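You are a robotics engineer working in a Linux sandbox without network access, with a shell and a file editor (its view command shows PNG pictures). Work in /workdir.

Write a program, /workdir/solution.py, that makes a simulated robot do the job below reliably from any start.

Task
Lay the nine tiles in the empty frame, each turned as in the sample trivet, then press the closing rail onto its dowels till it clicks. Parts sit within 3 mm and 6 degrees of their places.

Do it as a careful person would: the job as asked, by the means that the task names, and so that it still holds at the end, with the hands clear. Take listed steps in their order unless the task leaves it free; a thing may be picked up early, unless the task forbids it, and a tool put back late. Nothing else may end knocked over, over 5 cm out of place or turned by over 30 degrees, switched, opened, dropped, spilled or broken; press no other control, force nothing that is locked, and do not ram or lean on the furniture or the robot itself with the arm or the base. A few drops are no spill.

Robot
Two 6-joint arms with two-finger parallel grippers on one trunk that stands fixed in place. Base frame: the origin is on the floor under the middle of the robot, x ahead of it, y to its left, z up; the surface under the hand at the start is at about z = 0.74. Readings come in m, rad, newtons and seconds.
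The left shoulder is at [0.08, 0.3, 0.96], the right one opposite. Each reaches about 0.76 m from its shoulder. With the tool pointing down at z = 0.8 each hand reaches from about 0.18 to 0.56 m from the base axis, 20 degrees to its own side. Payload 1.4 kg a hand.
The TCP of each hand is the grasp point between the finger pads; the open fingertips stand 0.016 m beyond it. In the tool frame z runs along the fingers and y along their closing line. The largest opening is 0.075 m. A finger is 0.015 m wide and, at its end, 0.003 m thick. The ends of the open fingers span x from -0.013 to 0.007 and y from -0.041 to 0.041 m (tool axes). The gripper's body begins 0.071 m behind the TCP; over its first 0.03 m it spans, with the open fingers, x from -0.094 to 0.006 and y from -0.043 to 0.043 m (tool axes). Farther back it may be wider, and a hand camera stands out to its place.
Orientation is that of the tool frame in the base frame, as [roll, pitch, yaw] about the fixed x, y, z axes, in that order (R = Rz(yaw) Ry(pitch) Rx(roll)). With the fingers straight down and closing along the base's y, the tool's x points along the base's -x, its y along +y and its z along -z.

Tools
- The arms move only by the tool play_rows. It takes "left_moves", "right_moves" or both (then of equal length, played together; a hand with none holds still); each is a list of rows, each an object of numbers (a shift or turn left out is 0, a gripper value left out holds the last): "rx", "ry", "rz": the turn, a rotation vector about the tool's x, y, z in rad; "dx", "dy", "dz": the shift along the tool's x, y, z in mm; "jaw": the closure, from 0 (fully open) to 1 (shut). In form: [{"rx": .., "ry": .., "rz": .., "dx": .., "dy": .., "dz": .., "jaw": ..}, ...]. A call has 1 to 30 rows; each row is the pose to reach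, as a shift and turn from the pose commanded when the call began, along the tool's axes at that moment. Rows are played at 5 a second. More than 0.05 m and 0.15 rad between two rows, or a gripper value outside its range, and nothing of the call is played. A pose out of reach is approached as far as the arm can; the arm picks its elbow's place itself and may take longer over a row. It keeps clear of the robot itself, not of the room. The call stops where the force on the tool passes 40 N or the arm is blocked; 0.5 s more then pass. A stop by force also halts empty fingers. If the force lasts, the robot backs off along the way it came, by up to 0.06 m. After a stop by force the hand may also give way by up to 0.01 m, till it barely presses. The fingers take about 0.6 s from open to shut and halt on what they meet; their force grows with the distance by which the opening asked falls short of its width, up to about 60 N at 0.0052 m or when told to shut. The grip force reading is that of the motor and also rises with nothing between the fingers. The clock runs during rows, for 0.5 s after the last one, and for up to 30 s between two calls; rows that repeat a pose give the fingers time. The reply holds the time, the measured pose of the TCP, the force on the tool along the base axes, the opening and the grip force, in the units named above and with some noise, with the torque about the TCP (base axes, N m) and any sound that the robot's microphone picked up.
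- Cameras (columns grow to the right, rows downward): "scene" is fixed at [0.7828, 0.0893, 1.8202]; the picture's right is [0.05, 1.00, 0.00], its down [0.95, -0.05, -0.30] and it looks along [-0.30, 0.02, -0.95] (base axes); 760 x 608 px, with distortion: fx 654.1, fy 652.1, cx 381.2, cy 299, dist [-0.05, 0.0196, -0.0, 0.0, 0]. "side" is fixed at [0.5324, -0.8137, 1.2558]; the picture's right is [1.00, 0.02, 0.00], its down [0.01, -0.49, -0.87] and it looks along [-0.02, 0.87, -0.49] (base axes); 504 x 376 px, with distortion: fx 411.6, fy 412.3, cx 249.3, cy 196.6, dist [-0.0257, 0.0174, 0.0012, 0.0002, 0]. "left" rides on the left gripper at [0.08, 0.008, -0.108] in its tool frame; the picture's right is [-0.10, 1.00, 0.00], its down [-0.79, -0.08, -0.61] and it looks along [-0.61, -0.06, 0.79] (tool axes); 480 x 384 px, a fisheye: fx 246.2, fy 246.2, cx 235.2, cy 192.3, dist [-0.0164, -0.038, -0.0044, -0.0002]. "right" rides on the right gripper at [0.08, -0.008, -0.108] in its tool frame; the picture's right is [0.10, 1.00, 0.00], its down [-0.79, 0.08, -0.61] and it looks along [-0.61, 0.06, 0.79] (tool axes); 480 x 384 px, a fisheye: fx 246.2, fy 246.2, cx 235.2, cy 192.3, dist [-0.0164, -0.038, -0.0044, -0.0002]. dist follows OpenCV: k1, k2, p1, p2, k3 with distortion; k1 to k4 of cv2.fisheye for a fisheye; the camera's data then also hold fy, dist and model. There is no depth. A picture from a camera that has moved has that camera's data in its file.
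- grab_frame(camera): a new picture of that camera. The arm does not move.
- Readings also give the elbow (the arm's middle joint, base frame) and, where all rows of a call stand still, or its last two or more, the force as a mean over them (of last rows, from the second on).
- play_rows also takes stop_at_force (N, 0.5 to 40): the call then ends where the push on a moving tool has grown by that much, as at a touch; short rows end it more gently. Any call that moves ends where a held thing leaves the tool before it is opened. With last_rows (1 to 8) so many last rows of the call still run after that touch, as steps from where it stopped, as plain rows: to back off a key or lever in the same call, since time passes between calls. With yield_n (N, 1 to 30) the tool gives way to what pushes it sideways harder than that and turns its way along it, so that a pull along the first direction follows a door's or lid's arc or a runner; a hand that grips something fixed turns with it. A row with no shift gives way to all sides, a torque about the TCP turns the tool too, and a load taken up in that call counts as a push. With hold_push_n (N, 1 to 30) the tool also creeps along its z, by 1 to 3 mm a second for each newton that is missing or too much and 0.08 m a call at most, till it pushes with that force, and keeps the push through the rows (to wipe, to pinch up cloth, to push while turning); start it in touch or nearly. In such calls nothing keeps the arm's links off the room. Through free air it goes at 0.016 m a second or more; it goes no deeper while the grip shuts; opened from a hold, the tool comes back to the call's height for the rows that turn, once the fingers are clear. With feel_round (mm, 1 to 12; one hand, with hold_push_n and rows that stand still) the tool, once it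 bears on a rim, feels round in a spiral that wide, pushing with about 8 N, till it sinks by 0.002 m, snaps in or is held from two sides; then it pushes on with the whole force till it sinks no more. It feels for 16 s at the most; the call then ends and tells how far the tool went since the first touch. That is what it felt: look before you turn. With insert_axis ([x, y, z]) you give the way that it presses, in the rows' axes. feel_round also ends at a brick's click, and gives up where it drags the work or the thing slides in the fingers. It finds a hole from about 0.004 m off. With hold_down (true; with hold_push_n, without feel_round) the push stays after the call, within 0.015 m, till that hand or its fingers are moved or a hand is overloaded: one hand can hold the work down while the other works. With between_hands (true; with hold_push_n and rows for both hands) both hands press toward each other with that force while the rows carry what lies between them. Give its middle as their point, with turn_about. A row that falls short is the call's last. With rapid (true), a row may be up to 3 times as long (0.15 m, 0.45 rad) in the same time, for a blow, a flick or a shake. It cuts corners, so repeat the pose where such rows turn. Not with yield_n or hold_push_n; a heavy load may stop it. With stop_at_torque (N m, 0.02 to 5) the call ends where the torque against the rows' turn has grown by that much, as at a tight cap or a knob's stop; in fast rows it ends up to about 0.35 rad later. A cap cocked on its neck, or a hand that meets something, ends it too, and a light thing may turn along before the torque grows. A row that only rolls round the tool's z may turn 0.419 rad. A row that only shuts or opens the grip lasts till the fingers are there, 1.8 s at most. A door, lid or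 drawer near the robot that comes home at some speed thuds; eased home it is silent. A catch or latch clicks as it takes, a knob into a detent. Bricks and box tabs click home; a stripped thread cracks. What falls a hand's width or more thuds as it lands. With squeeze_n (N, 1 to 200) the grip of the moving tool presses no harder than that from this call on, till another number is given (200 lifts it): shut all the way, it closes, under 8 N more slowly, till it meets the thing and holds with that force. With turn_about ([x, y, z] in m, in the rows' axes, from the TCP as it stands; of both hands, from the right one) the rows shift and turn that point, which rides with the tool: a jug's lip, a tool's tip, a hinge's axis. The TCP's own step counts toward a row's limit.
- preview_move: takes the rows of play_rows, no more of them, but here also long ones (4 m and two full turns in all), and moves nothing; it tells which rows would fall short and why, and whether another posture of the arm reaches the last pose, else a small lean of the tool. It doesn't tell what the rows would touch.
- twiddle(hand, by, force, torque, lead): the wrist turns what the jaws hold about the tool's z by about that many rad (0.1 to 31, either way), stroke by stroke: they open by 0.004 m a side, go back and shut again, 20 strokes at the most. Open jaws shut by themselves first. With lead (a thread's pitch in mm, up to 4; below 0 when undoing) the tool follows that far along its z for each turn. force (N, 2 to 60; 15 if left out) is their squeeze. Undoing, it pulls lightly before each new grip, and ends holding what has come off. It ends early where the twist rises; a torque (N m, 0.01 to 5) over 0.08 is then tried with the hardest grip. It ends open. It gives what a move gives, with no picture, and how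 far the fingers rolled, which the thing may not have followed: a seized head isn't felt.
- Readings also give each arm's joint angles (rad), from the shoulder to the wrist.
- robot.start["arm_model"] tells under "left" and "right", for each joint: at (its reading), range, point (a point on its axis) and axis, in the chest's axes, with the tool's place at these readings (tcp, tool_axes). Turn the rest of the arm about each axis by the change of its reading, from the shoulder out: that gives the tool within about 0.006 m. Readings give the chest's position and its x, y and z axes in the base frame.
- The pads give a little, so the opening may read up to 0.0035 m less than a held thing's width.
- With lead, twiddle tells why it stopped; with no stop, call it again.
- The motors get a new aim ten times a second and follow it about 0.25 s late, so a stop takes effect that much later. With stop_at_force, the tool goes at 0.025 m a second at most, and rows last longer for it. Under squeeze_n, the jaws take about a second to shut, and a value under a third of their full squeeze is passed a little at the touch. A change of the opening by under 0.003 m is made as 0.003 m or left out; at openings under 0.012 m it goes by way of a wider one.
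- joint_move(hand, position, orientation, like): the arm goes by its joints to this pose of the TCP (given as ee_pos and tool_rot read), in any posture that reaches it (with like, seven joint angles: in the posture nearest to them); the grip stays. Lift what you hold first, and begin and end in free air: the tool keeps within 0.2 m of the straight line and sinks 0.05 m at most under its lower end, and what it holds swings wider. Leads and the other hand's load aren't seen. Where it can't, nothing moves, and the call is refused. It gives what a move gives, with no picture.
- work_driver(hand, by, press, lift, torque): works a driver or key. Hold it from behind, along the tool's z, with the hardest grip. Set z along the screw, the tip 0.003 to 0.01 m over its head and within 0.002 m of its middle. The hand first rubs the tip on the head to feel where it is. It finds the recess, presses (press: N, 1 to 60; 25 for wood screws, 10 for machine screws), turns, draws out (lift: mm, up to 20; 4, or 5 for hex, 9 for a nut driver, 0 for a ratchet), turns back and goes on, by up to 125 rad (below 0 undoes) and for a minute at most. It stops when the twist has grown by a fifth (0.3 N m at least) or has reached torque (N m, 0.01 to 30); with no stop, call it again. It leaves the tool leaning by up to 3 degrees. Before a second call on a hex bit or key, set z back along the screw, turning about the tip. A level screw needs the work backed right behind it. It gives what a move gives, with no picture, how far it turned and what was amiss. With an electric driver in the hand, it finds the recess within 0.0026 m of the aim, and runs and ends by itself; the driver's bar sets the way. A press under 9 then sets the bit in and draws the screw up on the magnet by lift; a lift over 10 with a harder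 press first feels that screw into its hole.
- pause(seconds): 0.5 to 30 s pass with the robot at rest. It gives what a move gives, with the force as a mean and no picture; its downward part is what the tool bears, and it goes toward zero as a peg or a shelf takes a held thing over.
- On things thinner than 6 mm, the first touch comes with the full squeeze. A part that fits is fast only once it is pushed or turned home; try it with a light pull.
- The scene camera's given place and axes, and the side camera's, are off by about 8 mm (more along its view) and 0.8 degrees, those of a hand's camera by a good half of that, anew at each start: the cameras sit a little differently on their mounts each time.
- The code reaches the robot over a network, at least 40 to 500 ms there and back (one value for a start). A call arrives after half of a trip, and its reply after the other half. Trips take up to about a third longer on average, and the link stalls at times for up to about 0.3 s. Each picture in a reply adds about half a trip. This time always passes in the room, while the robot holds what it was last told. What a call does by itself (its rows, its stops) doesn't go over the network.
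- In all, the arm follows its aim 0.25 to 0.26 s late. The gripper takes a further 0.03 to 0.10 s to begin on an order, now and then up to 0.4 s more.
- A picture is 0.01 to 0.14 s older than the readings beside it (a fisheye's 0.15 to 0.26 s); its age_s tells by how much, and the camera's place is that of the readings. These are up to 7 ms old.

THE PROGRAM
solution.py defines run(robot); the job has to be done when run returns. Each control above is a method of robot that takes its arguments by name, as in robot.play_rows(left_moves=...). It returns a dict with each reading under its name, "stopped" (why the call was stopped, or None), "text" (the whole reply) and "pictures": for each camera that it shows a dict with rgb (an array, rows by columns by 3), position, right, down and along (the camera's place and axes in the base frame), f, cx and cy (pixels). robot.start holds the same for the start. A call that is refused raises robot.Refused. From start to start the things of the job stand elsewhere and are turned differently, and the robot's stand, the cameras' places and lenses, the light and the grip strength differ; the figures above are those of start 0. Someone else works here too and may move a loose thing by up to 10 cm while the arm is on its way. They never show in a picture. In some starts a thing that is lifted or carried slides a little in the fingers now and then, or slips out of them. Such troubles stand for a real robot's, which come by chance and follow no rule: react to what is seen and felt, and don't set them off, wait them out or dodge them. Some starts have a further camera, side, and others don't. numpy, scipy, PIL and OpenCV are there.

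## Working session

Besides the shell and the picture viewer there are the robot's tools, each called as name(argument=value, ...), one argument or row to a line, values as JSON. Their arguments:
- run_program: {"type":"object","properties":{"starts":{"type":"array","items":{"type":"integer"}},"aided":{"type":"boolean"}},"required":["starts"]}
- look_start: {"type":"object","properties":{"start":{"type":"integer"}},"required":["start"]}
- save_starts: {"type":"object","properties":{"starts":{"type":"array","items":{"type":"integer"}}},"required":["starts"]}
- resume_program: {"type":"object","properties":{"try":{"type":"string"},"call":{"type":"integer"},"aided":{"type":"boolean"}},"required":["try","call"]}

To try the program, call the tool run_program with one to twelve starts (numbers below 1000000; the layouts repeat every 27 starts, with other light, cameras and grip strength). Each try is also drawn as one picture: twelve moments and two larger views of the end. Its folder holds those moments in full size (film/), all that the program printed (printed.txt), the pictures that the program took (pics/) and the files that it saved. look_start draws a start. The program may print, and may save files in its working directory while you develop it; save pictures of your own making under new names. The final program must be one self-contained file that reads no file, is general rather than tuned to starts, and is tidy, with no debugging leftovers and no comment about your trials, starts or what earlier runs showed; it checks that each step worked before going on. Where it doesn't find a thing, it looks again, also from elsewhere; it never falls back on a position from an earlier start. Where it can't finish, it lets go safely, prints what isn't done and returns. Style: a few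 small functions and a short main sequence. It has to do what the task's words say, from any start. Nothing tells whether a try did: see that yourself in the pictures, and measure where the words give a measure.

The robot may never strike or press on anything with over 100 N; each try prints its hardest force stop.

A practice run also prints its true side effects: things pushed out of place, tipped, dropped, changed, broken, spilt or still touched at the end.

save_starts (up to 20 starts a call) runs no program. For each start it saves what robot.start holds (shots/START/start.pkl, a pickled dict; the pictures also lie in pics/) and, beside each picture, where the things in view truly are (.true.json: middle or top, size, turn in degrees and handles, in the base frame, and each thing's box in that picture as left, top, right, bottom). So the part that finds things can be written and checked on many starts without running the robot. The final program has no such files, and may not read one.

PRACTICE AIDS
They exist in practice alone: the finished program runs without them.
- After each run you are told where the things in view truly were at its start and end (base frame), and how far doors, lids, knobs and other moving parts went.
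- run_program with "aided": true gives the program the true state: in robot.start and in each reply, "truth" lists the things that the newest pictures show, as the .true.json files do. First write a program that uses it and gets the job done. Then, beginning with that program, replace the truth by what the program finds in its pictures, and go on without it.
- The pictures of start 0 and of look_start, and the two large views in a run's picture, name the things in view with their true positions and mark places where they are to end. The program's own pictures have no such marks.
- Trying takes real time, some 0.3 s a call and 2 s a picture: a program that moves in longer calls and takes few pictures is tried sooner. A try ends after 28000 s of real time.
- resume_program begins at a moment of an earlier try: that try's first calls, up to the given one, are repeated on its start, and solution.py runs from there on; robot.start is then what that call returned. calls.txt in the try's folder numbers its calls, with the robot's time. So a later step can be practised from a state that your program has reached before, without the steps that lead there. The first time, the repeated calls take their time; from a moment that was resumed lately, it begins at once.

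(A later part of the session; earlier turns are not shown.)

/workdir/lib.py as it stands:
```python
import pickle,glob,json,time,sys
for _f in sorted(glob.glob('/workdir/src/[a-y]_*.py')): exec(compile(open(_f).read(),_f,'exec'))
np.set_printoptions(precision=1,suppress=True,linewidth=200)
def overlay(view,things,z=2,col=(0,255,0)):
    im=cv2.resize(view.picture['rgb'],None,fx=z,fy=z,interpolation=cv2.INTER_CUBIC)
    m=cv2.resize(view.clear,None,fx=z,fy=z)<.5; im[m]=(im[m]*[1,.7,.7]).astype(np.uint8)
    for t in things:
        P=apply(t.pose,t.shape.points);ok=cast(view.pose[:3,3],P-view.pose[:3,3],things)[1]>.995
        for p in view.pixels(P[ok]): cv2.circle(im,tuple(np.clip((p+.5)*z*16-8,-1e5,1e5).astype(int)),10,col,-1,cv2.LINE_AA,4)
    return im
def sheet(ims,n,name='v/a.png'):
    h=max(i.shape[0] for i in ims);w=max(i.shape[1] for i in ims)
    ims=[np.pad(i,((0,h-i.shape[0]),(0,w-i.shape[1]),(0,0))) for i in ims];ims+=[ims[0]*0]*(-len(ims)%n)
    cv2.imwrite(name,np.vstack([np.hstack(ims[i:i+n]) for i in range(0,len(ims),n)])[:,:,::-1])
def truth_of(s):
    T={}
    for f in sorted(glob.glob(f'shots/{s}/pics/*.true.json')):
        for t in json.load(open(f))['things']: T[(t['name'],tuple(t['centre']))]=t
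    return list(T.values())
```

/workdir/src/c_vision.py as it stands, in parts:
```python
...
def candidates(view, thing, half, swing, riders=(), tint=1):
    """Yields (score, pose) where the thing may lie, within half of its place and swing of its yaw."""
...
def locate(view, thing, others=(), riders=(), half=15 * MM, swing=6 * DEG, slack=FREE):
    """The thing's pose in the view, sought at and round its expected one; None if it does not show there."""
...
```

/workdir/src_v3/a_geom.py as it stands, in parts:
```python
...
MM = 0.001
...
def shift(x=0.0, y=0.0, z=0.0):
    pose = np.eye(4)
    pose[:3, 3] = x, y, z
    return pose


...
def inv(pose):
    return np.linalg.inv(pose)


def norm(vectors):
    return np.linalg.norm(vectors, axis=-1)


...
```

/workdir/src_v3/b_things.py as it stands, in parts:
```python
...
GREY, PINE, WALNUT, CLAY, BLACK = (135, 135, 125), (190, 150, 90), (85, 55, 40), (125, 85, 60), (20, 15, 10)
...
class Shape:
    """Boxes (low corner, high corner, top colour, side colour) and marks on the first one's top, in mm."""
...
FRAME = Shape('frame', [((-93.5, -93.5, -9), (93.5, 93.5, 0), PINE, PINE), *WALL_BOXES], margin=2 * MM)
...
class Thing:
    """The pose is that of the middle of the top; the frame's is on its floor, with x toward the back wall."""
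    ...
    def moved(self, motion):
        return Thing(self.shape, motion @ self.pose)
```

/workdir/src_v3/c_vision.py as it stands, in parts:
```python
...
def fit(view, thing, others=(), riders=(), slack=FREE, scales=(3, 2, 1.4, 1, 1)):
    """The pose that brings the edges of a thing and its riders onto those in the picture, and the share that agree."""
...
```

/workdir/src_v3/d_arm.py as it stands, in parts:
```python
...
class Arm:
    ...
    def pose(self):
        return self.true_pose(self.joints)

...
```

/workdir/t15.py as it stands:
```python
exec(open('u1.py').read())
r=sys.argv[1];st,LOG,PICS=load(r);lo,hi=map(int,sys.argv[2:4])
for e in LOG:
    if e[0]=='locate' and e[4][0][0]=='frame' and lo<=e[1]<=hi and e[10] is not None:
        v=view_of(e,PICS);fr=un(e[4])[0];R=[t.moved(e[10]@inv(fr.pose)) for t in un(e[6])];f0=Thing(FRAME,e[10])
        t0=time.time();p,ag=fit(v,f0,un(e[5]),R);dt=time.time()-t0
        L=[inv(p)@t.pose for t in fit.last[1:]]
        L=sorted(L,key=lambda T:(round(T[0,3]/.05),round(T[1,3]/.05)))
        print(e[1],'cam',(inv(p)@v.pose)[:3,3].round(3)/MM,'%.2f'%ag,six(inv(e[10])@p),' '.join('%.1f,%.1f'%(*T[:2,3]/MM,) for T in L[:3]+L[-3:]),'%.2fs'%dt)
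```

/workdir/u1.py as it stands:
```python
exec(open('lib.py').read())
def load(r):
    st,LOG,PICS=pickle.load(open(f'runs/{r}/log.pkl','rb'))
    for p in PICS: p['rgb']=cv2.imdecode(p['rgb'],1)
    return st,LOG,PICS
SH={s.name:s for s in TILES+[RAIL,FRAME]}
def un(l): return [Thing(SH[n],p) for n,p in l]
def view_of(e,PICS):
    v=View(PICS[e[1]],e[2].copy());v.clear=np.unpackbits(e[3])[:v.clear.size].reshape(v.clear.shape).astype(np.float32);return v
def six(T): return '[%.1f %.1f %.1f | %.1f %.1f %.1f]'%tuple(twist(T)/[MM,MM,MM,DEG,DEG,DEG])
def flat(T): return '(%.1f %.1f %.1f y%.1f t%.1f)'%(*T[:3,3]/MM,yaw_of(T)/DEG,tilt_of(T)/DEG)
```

```bash
cd /workdir; cat > t16.py <<'E'
exec(open('u1.py').read())
name=sys.argv[1]
for r in sys.argv[2:]:
    st,LOG,PICS=load(r);n=0;t0=time.time();A=[]
    for e in LOG:
        if e[0]=='locate' and name in e[4][0][0] and e[1]<230:
            v=view_of(e,PICS);th=un(e[4])[0];n+=1
            p=locate(v,th,un(e[5]),un(e[6]),e[7],e[8],e[9])
            ag=0 if p is None else fit(v,Thing(th.shape,p),un(e[5]),[t.moved(p@inv(th.pose)) for t in un(e[6])],e[9],(1,))[1]
            A.append(ag)
            if (p is None)!=(e[10] is None) or p is None or norm((inv(p)@e[10])[:3,3])>(4 if name!='frame' else 6)*MM or ag<.45:
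                print(r,e[1],'old %.2f'%e[11],e[10] is not None and six(inv(th.pose)@e[10]),'new %.2f'%ag,p is not None and six(inv(th.pose)@p))
    print(r,n,'%.2f s each'%((time.time()-t0)/max(n,1)),np.percentile(A,[5,25,50,75]).round(2)*100 if A else '')
E
(timeout 550 python3 t16.py rail 016_start6 016_start2 016_start3 016_start1 016_start5 016_start21 > /tmp/o1 &) ; timeout 550 python3 t16.py frame 016_start6 016_start2 016_start3 016_start13 016_start1 > /tmp/o2; cat /tmp/o1 /tmp/o2
```

```text
016_start6 159 old 0.56 [28.2 0.5 -0.5 | -0.0 -0.1 0.1] new 0.91 [-1.5 0.4 -0.5 | 0.0 0.1 0.2]
016_start6 160 old 0.46 [12.5 0.0 0.2 | 0.0 -0.5 0.4] new 1.00 [-24.8 -0.2 -0.4 | 0.9 -0.0 0.4]
016_start6 161 old 0.26 False new 0.00 False
016_start6 178 old 0.54 [18.4 -0.3 -1.1 | -0.0 -2.0 0.6] new 0.81 [1.1 -0.5 -2.1 | -0.3 -0.6 0.7]
016_start6 210 old 0.54 [1.6 5.1 -7.0 | 4.3 -4.6 -0.6] new 0.64 [1.9 3.4 3.7 | 1.0 2.7 0.5]
016_start6 211 old 0.55 [3.4 -1.5 -0.9 | -1.0 1.7 -0.1] new 0.61 [-0.2 -2.6 7.2 | -1.1 4.9 0.5]
016_start6 55 0.06 s each [56. 64. 69. 76.]
016_start2 145 old 0.62 [15.7 -0.1 -1.8 | 0.1 -0.2 -0.0] new 0.75 [-1.2 -0.1 -1.0 | -0.8 -1.3 -0.2]
016_start2 209 old 0.60 [12.3 -0.2 -1.0 | -0.0 -1.9 0.0] new 0.71 [0.9 -0.2 -1.8 | 0.1 -2.1 0.0]
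016_start2 82 0.09 s each [59. 66. 72. 77.]
016_start3 153 old 0.57 [6.1 0.3 -2.3 | 0.9 0.8 0.1] new 0.57 [0.3 0.0 -0.4 | 0.1 -0.2 -0.0]
016_start3 154 old 0.58 [0.3 0.2 -1.2 | 0.7 -0.6 -0.1] new 0.69 [-5.8 -0.3 2.1 | -0.2 -0.8 -0.1]
016_start3 155 old 0.55 [-1.6 0.5 -3.4 | 0.6 -2.9 -0.4] new 0.54 [-6.1 -0.0 0.7 | -0.6 -1.8 -0.2]
016_start3 164 old 0.57 [5.7 0.2 -2.3 | 0.2 0.1 0.3] new 0.66 [-0.2 0.1 -0.8 | -0.3 -1.4 0.1]
016_start3 46 0.11 s each [56. 58. 63. 69.]
016_start1 56 0.08 s each [65. 71. 74. 76.]
016_start5 24 old 0.49 [5.2 -0.0 0.6 | -0.1 -0.8 0.5] new 0.63 [-0.3 -0.2 2.4 | -0.4 -2.3 0.4]
016_start5 32 old 0.40 [0.3 -4.7 1.3 | -2.1 3.0 -3.0] new 0.36 [0.3 -4.7 1.3 | -2.1 3.0 -3.0]
016_start5 33 old 0.37 [-0.1 -0.4 1.0 | -0.9 2.0 -0.7] new 0.37 [-0.1 -0.6 1.0 | -0.7 2.0 -0.8]
016_start5 34 old 0.30 False new 0.00 False
016_start5 39 old 0.45 [15.7 0.2 -0.7 | -0.1 -0.6 -0.1] new 0.69 [-2.4 0.1 0.4 | -0.2 -2.1 -0.2]
016_start5 70 old 0.56 [-0.3 0.0 -0.5 | -0.7 -0.9 -0.2] new 0.44 [-0.3 0.0 -0.5 | -0.7 -0.9 -0.2]
016_start5 72 old 0.42 [0.3 -0.0 0.3 | -0.3 0.6 0.1] new 0.42 [0.3 -0.0 0.3 | -0.3 0.6 0.1]
016_start5 75 old 0.45 [-0.1 0.1 -0.1 | -0.4 -0.3 -0.0] new 0.44 [-0.1 0.1 -0.2 | -0.4 -0.4 -0.0]
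016_start5 122 0.09 s each [46. 63. 67. 71.]
016_start21 14 old 0.99 False new 0.00 False
016_start21 5 0.03 s each [ 20.  98. 100. 100.]
016_start6 6 old 0.98 False new 0.36 [12.0 -15.1 -25.5 | 4.3 2.0 0.4]
016_start6 164 0.19 s each [77. 83. 90. 95.]
016_start2 171 0.11 s each [77. 86. 94. 97.]
016_start3 2 old 0.36 False new 0.91 [20.8 15.3 12.7 | 3.3 -1.6 -0.4]
016_start3 175 old 0.18 False new 0.84 [10.3 -8.4 -2.8 | -0.1 0.4 0.3]
016_start3 175 old 0.54 [17.1 -7.8 -3.4 | 0.2 1.8 0.5] new 0.84 [10.3 -8.4 -2.8 | -0.1 0.4 0.3]
016_start3 176 old 0.36 [-17.5 4.3 1.9 | -2.5 -1.8 -0.5] new 0.57 [-1.2 -0.4 2.9 | -0.2 -0.6 -1.7]
016_start3 177 old 0.84 False new 0.00 False
016_start3 177 old 0.84 False new 0.00 False
016_start3 178 old 0.84 False new 0.00 False
016_start3 178 old 0.84 False new 0.00 False
016_start3 179 old 0.84 False new 0.00 False
016_start3 179 old 0.84 False new 0.00 False
016_start3 180 old 0.84 False new 0.00 False
016_start3 180 old 0.84 False new 0.00 False
016_start3 181 old 0.84 False new 0.00 False
016_start3 181 old 0.84 False new 0.00 False
016_start3 182 old 0.84 False new 0.00 False
016_start3 182 old 0.84 False new 0.00 False
016_start3 183 old 0.84 False new 0.00 False
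016_start3 183 old 0.84 False new 0.00 False
016_start3 184 old 0.84 False new 0.00 False
016_start3 184 old 0.84 False new 0.00 False
016_start3 185 old 0.84 False new 0.00 False
016_start3 185 old 0.84 False new 0.00 False
016_start3 186 old 0.84 False new 0.00 False
016_start3 186 old 0.84 False new 0.00 False
016_start3 187 old 0.84 False new 0.00 False
016_start3 187 old 0.84 False new 0.00 False
016_start3 188 old 0.84 False new 0.00 False
016_start3 188 old 0.84 False new 0.00 False
016_start3 150 0.12 s each [ 0. 81. 90. 96.]
016_start13 6 old 0.90 False new 0.82 [-2.6 9.3 -16.2 | 3.5 3.4 -2.2]
016_start13 103 old 0.74 False new 0.00 False
016_start13 103 old 0.38 [1.7 -113.8 1.2 | -0.3 3.1 12.5] new 0.78 [-8.5 -111.1 2.5 | -0.6 0.4 18.7]
016_start13 150 0.10 s each [73. 80. 84. 94.]
016_start1 2 old 0.59 [-2.3 18.9 9.7 | -0.9 -1.2 1.5] new 0.90 [-11.1 18.7 10.4 | -0.6 -3.5 1.6]
016_start1 58 0.04 s each [81. 84. 89. 92.]
```

```bash
cd /workdir; cat > t17.py <<'E'
exec(open('u1.py').read())
r=sys.argv[1];st,LOG,PICS=load(r);ims=[]
for n in map(int,sys.argv[2:]):
    e=[e for e in LOG if e[0]=='locate' and e[1]==n][-1];v=view_of(e,PICS);th=un(e[4])[0];R=un(e[6])
    ims.append(overlay(v,[th,*R]))
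    print(n,[(round(float(s),2),six(inv(th.pose)@p)) for s,p in itertools.islice(candidates(v,th,e[7],e[8],R),4)],flat(th.pose),flat(v.pose))
sheet(ims,2)
E
timeout 200 python3 t17.py 016_start3 175 177; grep -A12 "p175" runs/016_start3/printed.txt | cut -c1-170 | head -40
```

```text
175 [(0.46, '[15.6 15.6 0.0 | 0.0 0.0 -4.8]')] (376.4 -48.7 767.1 y88.0 t4.6) (209.9 -37.0 920.0 y91.9 t135.8)
177 [] (453.9 -41.4 750.5 y-0.6 t0.0) (225.6 -99.7 838.3 y89.7 t112.7)
  920     p175 frame ag 0.18 NOT FOUND
  920     p175 frame ag 0.54 [17.1 -7.8 -3.4 | 0.2 1.8 0.5]
  920     p175 blue tile ag 0.84 [-0.7 8.6 0.1 | -0.5 -0.5 -0.2]
  920     p175 blue tile ag 0.71 [8.3 0.3 0.4 | 0.9 -0.3 0.3]
  920     p175 yellow tile ag 0.91 [-0.2 6.7 -0.5 | -0.4 0.3 -0.3]
  920    tile (-58.2 50.9 10.5 y89.5 t0.0) (-57.3 -51.6 10.5 y179.9 t0.0) (-58.4 0.4 10.5 y90.7 t0.0) tips [-149.4    8.3   59. ]
  920     p175 rail ag 0.61 [11.9 15.9 -5.8 | 0.4 -0.1 -2.3]
  927 MAP frame (453.9 -41.4 750.5 y-0.6 t0.0) missing [0, 0, 0, 0] call 550
  927 STEP push_home right blue tile (396.2 10.1 761.0 y88.9 t0.0) lean 30 -> (-1, 1) 
  936     p176 frame ag 0.36 [-17.5 4.3 1.9 | -2.5 -1.8 -0.5]
  936     p176 blue tile ag 0.36 NOT FOUND
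  936     p176 blue tile ag 0.84 [-3.8 -17.7 3.9 | 0.4 -2.0 -0.1]
Trying again: the blue tile does not lie in its cell.
  947 STATE at call 559
  947 MAP frame (453.9 -41.4 750.5 y-0.6 t0.0) missing [0, 0, 0, 0] call 559
  947 STEP push_home right blue tile (396.1 -92.4 761.0 y179.3 t0.0) lean 30 -> (-1, -1) 
  955     p177 frame ag 0.84 NOT FOUND
  955     p177 frame ag 0.84 NOT FOUND
Trying again: the frame does not show.
```

View /workdir/v/a.png

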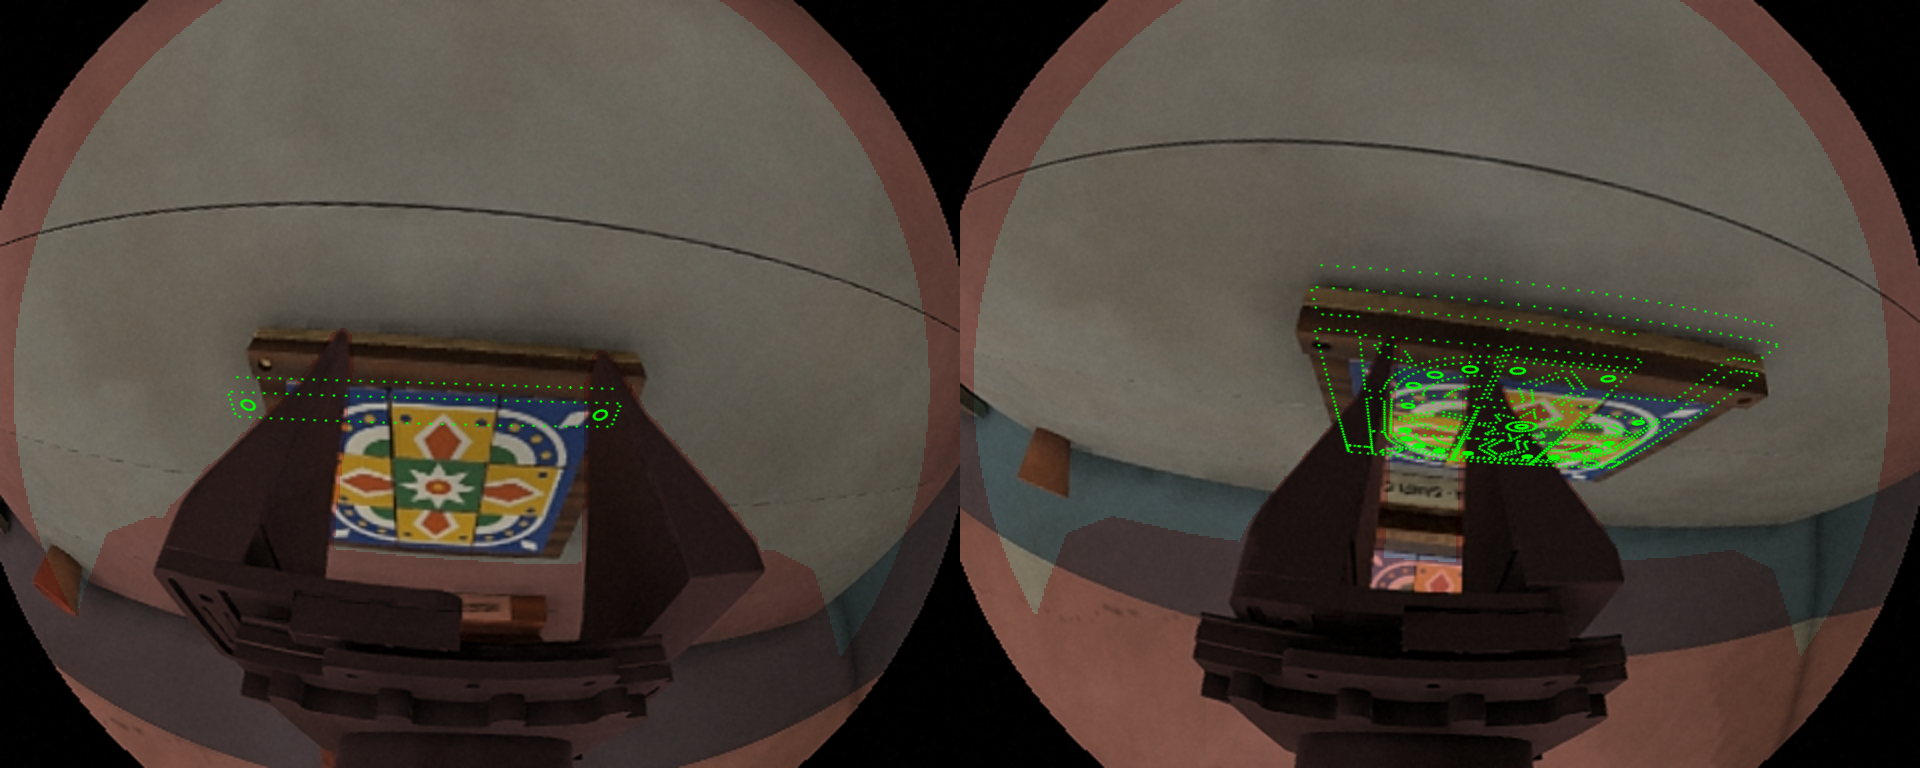

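```bash
cd /workdir; timeout 200 python3 t15.py 016_start3 122 137 | cut -c1-170; timeout 200 python3 t15.py 016_start2 138 152| cut -c1-170;  timeout 200 python3 t15.py 016_start6 173 184| cut -c1-170
```

```text
122 cam [-220.   -9.  176.] 0.93 [-0.1 0.1 0.1 | -0.0 0.0 0.0] -49.5,-51.5 -51.3,0.6 -50.5,51.3 51.3,-51.2 51.1,0.1 51.4,51.3 0.14s
123 cam [-221.   -7.   87.] 0.85 [0.3 0.1 0.1 | -0.0 -0.1 0.0] -48.9,-51.2 -51.0,0.7 -50.0,51.3 51.2,-51.3 51.0,-0.1 51.3,51.2 0.12s
124 cam [-226.   -7.  115.] 0.89 [0.2 -0.1 0.0 | 0.1 -0.1 0.1] -49.0,-51.4 -50.8,0.7 -50.1,51.3 51.2,-51.3 51.0,-0.1 51.2,51.1 0.14s
126 cam [-221.   -0.  177.] 0.91 [-0.1 0.1 0.1 | -0.0 0.0 -0.0] -49.5,-51.4 -51.2,0.7 -50.4,51.5 51.2,-51.4 51.1,0.2 51.3,51.3 0.16s
130 cam [-69. -74. 166.] 0.98 [-0.6 -0.0 -0.2 | 0.0 -0.5 -0.1] -49.8,-51.5 -51.7,0.7 -50.7,51.5 51.3,-51.3 51.3,0.0 51.5,51.2 0.15s
131 cam [-70. -76. 147.] 0.98 [-0.4 -0.0 -0.3 | 0.1 -0.3 -0.1] -49.8,-51.5 -51.7,0.8 -50.8,51.6 51.4,-51.4 51.4,0.0 51.5,51.2 0.14s
132 cam [-69. -76. 140.] 0.97 [-0.4 -0.0 -0.6 | 0.2 -0.4 -0.2] -49.8,-51.5 -51.7,0.7 -50.7,51.6 51.4,-51.3 51.4,0.0 51.4,51.2 0.13s
133 cam [-69. -76. 145.] 0.96 [-0.8 0.0 -0.4 | 0.1 -0.5 -0.2] -49.8,-51.5 -51.7,0.7 -50.7,51.5 51.4,-51.3 51.4,0.0 51.4,51.2 0.13s
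134 cam [-69. -77. 146.] 0.96 [-0.2 0.2 -0.7 | 0.3 -0.4 -0.2] -49.8,-51.5 -51.8,0.7 -50.7,51.5 51.4,-51.4 51.4,-0.0 51.4,51.2 0.13s
135 cam [-73. -80. 141.] 0.98 [-0.5 -0.1 -0.3 | 0.1 -0.4 -0.1] -49.7,-51.3 -51.7,0.8 -50.6,51.6 51.4,-51.1 51.4,0.2 51.4,51.3 0.13s
136 cam [-72. -80. 142.] 0.99 [-0.6 -0.2 -0.1 | 0.1 -0.3 -0.2] -49.7,-51.2 -51.7,0.9 -50.6,51.6 51.3,-51.1 51.4,0.2 51.4,51.3 0.13s
137 cam [-69. -78. 139.] 0.96 [0.0 -0.1 -0.5 | 0.2 -0.2 -0.0] -49.7,-51.3 -51.6,0.8 -50.4,51.4 51.4,-51.1 51.3,0.1 51.4,51.3 0.13s
138 cam [-227.   -7.   92.] 0.84 [0.5 0.2 0.1 | -0.1 -0.2 -0.0] -50.2,-51.5 -51.4,0.7 -50.0,51.3 50.5,-51.3 51.1,-0.0 50.5,51.2 0.14s
139 cam [-220.   -7.   72.] 0.80 [0.5 0.2 0.1 | -0.0 -0.1 0.1] -50.1,-51.3 -50.0,1.3 -50.0,51.2 50.5,-51.4 51.1,0.1 50.5,51.2 0.11s
140 cam [-228.   -7.  118.] 0.87 [0.1 -0.0 0.1 | -0.0 -0.1 0.0] -50.3,-51.5 -48.7,1.2 -50.2,51.4 50.6,-51.3 51.1,-0.1 50.6,51.1 0.14s
142 cam [-223.   -7.  182.] 0.90 [-0.1 0.1 0.1 | -0.0 -0.1 0.0] -50.6,-51.6 -49.2,1.1 -50.7,51.4 50.8,-51.2 51.1,0.2 50.9,51.4 0.13s
146 cam [ -71. -100.  172.] 0.99 [-0.1 0.0 0.0 | -0.0 -0.1 -0.0] -51.3,-51.5 -49.9,1.1 -51.1,51.2 51.2,-51.3 51.3,0.1 51.3,51.3 0.14s
147 cam [-75. -80. 151.] 0.98 [-0.1 -0.1 -0.1 | 0.1 -0.2 -0.1] -51.2,-51.4 -49.8,1.1 -51.3,51.3 51.2,-51.2 51.3,0.2 51.2,51.3 0.13s
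148 cam [-75. -80. 150.] 0.97 [-0.2 -0.0 -0.1 | 0.0 -0.2 -0.1] -51.3,-51.4 -49.8,1.1 -51.2,51.3 51.2,-51.2 51.3,0.2 51.2,51.3 0.14s
149 cam [-74. -81. 139.] 0.97 [0.6 0.0 -0.4 | 0.2 0.0 0.2] -50.9,-51.1 -49.9,1.2 -51.1,51.5 51.1,-51.2 51.2,0.3 51.2,51.3 0.13s
150 cam [-74. -81. 147.] 0.98 [0.5 0.0 -0.3 | 0.2 0.0 0.1] -51.0,-51.1 -49.9,1.2 -50.9,51.4 51.1,-51.2 51.2,0.3 51.2,51.3 0.13s
151 cam [-78. -86. 144.] 0.97 [-0.4 0.1 0.3 | -0.3 -0.2 -0.1] -50.9,-51.1 -49.9,1.2 -50.8,51.4 51.1,-51.2 51.2,0.2 51.2,51.4 0.13s
152 cam [-76. -88. 144.] 0.98 [-0.3 0.1 0.1 | -0.2 -0.1 -0.0] -51.0,-51.1 -49.9,1.2 -50.8,51.3 51.1,-51.1 51.2,0.3 51.2,51.4 0.14s
173 cam [-227.   41.  121.] 0.88 [0.4 0.2 -0.1 | -0.2 -0.0 -0.1] -48.9,-51.5 -47.9,0.9 -50.4,51.4 50.9,-51.3 50.5,0.0 50.8,50.9 0.14s
175 cam [-219.  -11.  180.] 0.91 [-0.0 0.3 -2.1 | 1.3 1.4 0.9] -49.3,-51.7 -48.3,0.7 -50.8,51.3 50.7,-51.1 50.6,0.1 50.9,51.3 0.12s
179 cam [-82. -49. 172.] 0.95 [-0.4 -1.7 1.5 | 0.4 0.6 0.4] -49.4,-52.0 -48.9,0.5 -51.8,50.8 51.3,-51.4 51.1,0.1 51.2,51.2 0.13s
180 cam [-78. -40. 148.] 0.94 [-0.2 -1.4 1.1 | 0.2 0.5 0.4] -49.5,-52.0 -48.9,0.5 -51.8,50.8 51.2,-51.6 51.1,0.1 51.2,51.2 0.12s
181 cam [-77. -40. 148.] 0.94 [-0.8 -1.5 1.5 | 0.1 0.4 0.3] -49.4,-52.0 -48.9,0.6 -51.8,50.8 51.1,-51.5 51.1,0.1 51.2,51.2 0.11s
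182 cam [-77. -38. 146.] 0.93 [0.8 -0.8 0.4 | 0.4 0.6 0.4] -49.3,-52.0 -48.9,0.5 -51.8,50.7 51.1,-51.6 51.1,0.0 51.2,51.2 0.11s
183 cam [-79. -39. 151.] 0.93 [-0.4 -2.0 1.7 | 0.4 0.7 0.6] -49.3,-52.0 -48.9,0.5 -51.8,50.8 51.1,-51.5 51.1,0.0 51.1,51.2 0.12s
184 cam [-79. -38. 151.] 0.93 [-0.2 -1.8 1.4 | 0.4 0.7 0.5] -49.3,-52.0 -49.0,0.5 -51.8,50.8 51.1,-51.5 51.1,0.0 51.2,51.2 0.12s
```

```bash
cd /workdir; cat > t18.py <<'E'
exec(open('u1.py').read())
from scipy.optimize import minimize
sets=[('016_start3',[122,124,126,131,133,136]),('016_start2',[142,140,147,148,152]),('016_start6',[173,175,180,183]),('016_start13',[156,157,158,160,162])]
D=[]
for r,ns in sets:
    st,LOG,PICS=load(r);G=[]
    for n in ns:
        e=[e for e in LOG if e[0]=='locate' and e[4][0][0]=='frame' and e[1]==n][-1]
        v=view_of(e,PICS);fr=un(e[4])[0];R=[t.moved(e[10]@inv(fr.pose)) for t in un(e[6])]
        p,_=fit(v,Thing(FRAME,e[10]),(),R);L=[t.moved(inv(p)) for t in fit.last[1:]]
        G.append((v,p,sorted(L,key=lambda T:(round(T.pose[0,3]/.05),round(T.pose[1,3]/.05)))))
    D.append(G)
def ev(th=10.3,wh=6,inn=76.7,out=93.5,fl=9,tb=10.5,show=False):
    W=[((inn,-out,0),(out,out,wh),WALNUT,WALNUT),((-76,inn,0),(inn,out,wh),WALNUT,WALNUT),((-76,-out,0),(inn,-inn,wh),WALNUT,WALNUT)]
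    F=Shape('frame',[((-out,-out,-fl),(out,out,0),PINE,PINE),*W],margin=2*MM);A=[];S=[];X=[]
    for G in D:
        P=[]
        for v,p,L in G:
            q,ag=fit(v,Thing(F,p),(),[t.moved(p@shift(z=th*MM-t.pose[2,3])) for t in L],scales=(1.4,1,1));A.append(ag)
            P.append([(inv(q)@t.pose)[:2,3]/MM for t in fit.last[1:]])
        P=np.array(P);S.append(P.std(0));X.append(P[:,-3:,0].mean())
        if show: print(np.c_[P[:,:3,0],P[:,-3:,0],P[:,0,1],P[:,2,1]])
    S=np.array(S);return 'ag %.3f front %.2f back %.2f y %.2f backx %.2f'%(np.mean(A),S[:,:3,0].mean(),S[:,-3:,0].mean(),S[:,:,1].mean(),np.mean(X))
for a in sys.argv[1:]: print(a,eval('ev(%s)'%a),flush=True)
E
(timeout 550 python3 t18.py "" th=10 th=10.7 th=11.1 th=11.5 wh=5.5 wh=6.5 wh=7 > /tmp/o1 &) ; timeout 550 python3 t18.py inn=76.3 out=93 out=94 fl=8.3 fl=9.6 fl=10.2 th=11,wh=6.5 th=11,wh=7 >/tmp/o2; sleep 3; cat /tmp/o1 /tmp/o2
```

```text
 ag 0.914 front 0.43 back 0.19 y 0.18 backx 51.20
th=10 ag 0.909 front 0.50 back 0.22 y 0.18 backx 51.26
th=10.7 ag 0.914 front 0.32 back 0.16 y 0.18 backx 51.11
th=11.1 ag 0.910 front 0.21 back 0.15 y 0.19 backx 51.03
th=11.5 ag 0.903 front 0.13 back 0.15 y 0.21 backx 50.97
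wh=5.5 ag 0.913 front 0.41 back 0.16 y 0.19 backx 51.09
wh=6.5 ag 0.912 front 0.46 back 0.23 y 0.19 backx 51.30
wh=7 ag 0.906 front 0.48 back 0.27 y 0.20 backx 51.35
inn=76.3 ag 0.916 front 0.42 back 0.18 y 0.19 backx 51.19
out=93 ag 0.904 front 0.49 back 0.15 y 0.19 backx 51.12
out=94 ag 0.916 front 0.39 back 0.23 y 0.16 backx 51.29
fl=8.3 ag 0.918 front 0.43 back 0.19 y 0.18 backx 51.21
fl=9.6 ag 0.910 front 0.44 back 0.19 y 0.18 backx 51.21
fl=10.2 ag 0.900 front 0.44 back 0.19 y 0.18 backx 51.21
th=11,wh=6.5 ag 0.913 front 0.26 back 0.16 y 0.17 backx 51.17
th=11,wh=7 ag 0.912 front 0.30 back 0.20 y 0.17 backx 51.28
```

```bash
cd /workdir; (timeout 550 python3 t18.py th=11,wh=6,inn=76.5,fl=8.5 th=11,wh=6,inn=76.5,fl=8 th=11,wh=6,inn=76.5,fl=8.5,out=93.8 th=11.3,wh=6,inn=76.5,fl=8.5,out=93.8  th=11,wh=6,inn=76.5,fl=7.3,out=93.8 th=11,wh=6,inn=76.5,fl=8.5,out=94.3 > /tmp/o1 &) ; timeout 550 python3 t18.py th=11.3,wh=6.5,inn=76.5,fl=8,out=93.8 th=11.6,wh=7,inn=76.5,fl=8,out=93.8 th=12,wh=7,inn=76.5,fl=8,out=93.8 th=11,wh=6,inn=76.5,fl=8.5,out=93.8,show=True >/tmp/o2; sleep 15; cat /tmp/o1 /tmp/o2; ls runs/016_start3/film | head -3; grep -n -i "truly\|true" runs/016_start3/printed.txt | head
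```

```text
th=11,wh=6,inn=76.5,fl=8.5 ag 0.917 front 0.23 back 0.14 y 0.19 backx 51.04
th=11,wh=6,inn=76.5,fl=8 ag 0.920 front 0.23 back 0.14 y 0.18 backx 51.04
th=11,wh=6,inn=76.5,fl=8.5,out=93.8 ag 0.919 front 0.20 back 0.16 y 0.17 backx 51.10
th=11.3,wh=6,inn=76.5,fl=8.5,out=93.8 ag 0.917 front 0.14 back 0.15 y 0.18 backx 51.03
th=11,wh=6,inn=76.5,fl=7.3,out=93.8 ag 0.922 front 0.21 back 0.15 y 0.17 backx 51.10
th=11,wh=6,inn=76.5,fl=8.5,out=94.3 ag 0.919 front 0.16 back 0.19 y 0.16 backx 51.20
th=11.3,wh=6.5,inn=76.5,fl=8,out=93.8 ag 0.920 front 0.15 back 0.16 y 0.16 backx 51.15
th=11.6,wh=7,inn=76.5,fl=8,out=93.8 ag 0.917 front 0.12 back 0.17 y 0.16 backx 51.20
th=12,wh=7,inn=76.5,fl=8,out=93.8 ag 0.911 front 0.12 back 0.16 y 0.17 backx 51.11
[[-49.8 -51.7 -50.8  51.1  51.1  51.3 -51.5  51.5]
 [-49.5 -51.4 -50.5  51.1  51.1  51.2 -51.4  51.3]
 [-49.8 -51.6 -50.7  51.   51.1  51.2 -51.5  51.7]
 [-50.  -51.8 -50.8  51.3  51.3  51.4 -51.3  51.6]
 [-49.9 -51.8 -50.7  51.3  51.3  51.3 -51.3  51.5]
 [-49.9 -51.8 -50.7  51.4  51.4  51.3 -51.1  51.6]]
[[-51.  -49.6 -51.1  51.   51.   51.  -51.6  51.5]
 [-50.9 -49.4 -50.8  50.8  51.1  50.6 -51.5  51.3]
 [-51.3 -49.9 -51.4  51.3  51.3  51.2 -51.3  51.4]
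 [-51.4 -49.9 -51.4  51.3  51.3  51.2 -51.2  51.4]
 [-51.  -50.  -50.9  51.2  51.2  51.2 -51.   51.4]]
[[-49.1 -48.3 -50.9  50.8  50.4  50.8 -51.4  51.5]
 [-49.4 -48.5 -51.2  50.6  50.6  51.  -51.7  51.4]
 [-49.5 -49.  -51.9  51.2  51.2  51.1 -52.1  50.9]
 [-49.2 -49.  -51.8  51.2  51.1  51.1 -52.   50.8]]
[[-50.3 -51.7 -50.   51.4  51.2  51.  -52.2  51.1]
 [-50.3 -51.3 -49.7  51.2  50.9  51.2 -51.5  50.8]
 [-50.4 -51.4 -49.8  51.   51.1  51.1 -51.7  51.2]
 [-50.5 -51.7 -50.1  51.3  51.1  51.1 -52.1  51.2]
 [-50.4 -51.3 -49.7  50.9  51.   51.2 -51.6  51.3]]
th=11,wh=6,inn=76.5,fl=8.5,out=93.8,show=True ag 0.919 front 0.20 back 0.16 y 0.17 backx 51.10
00_0s.png
01_51s.png
02_98s.png
```

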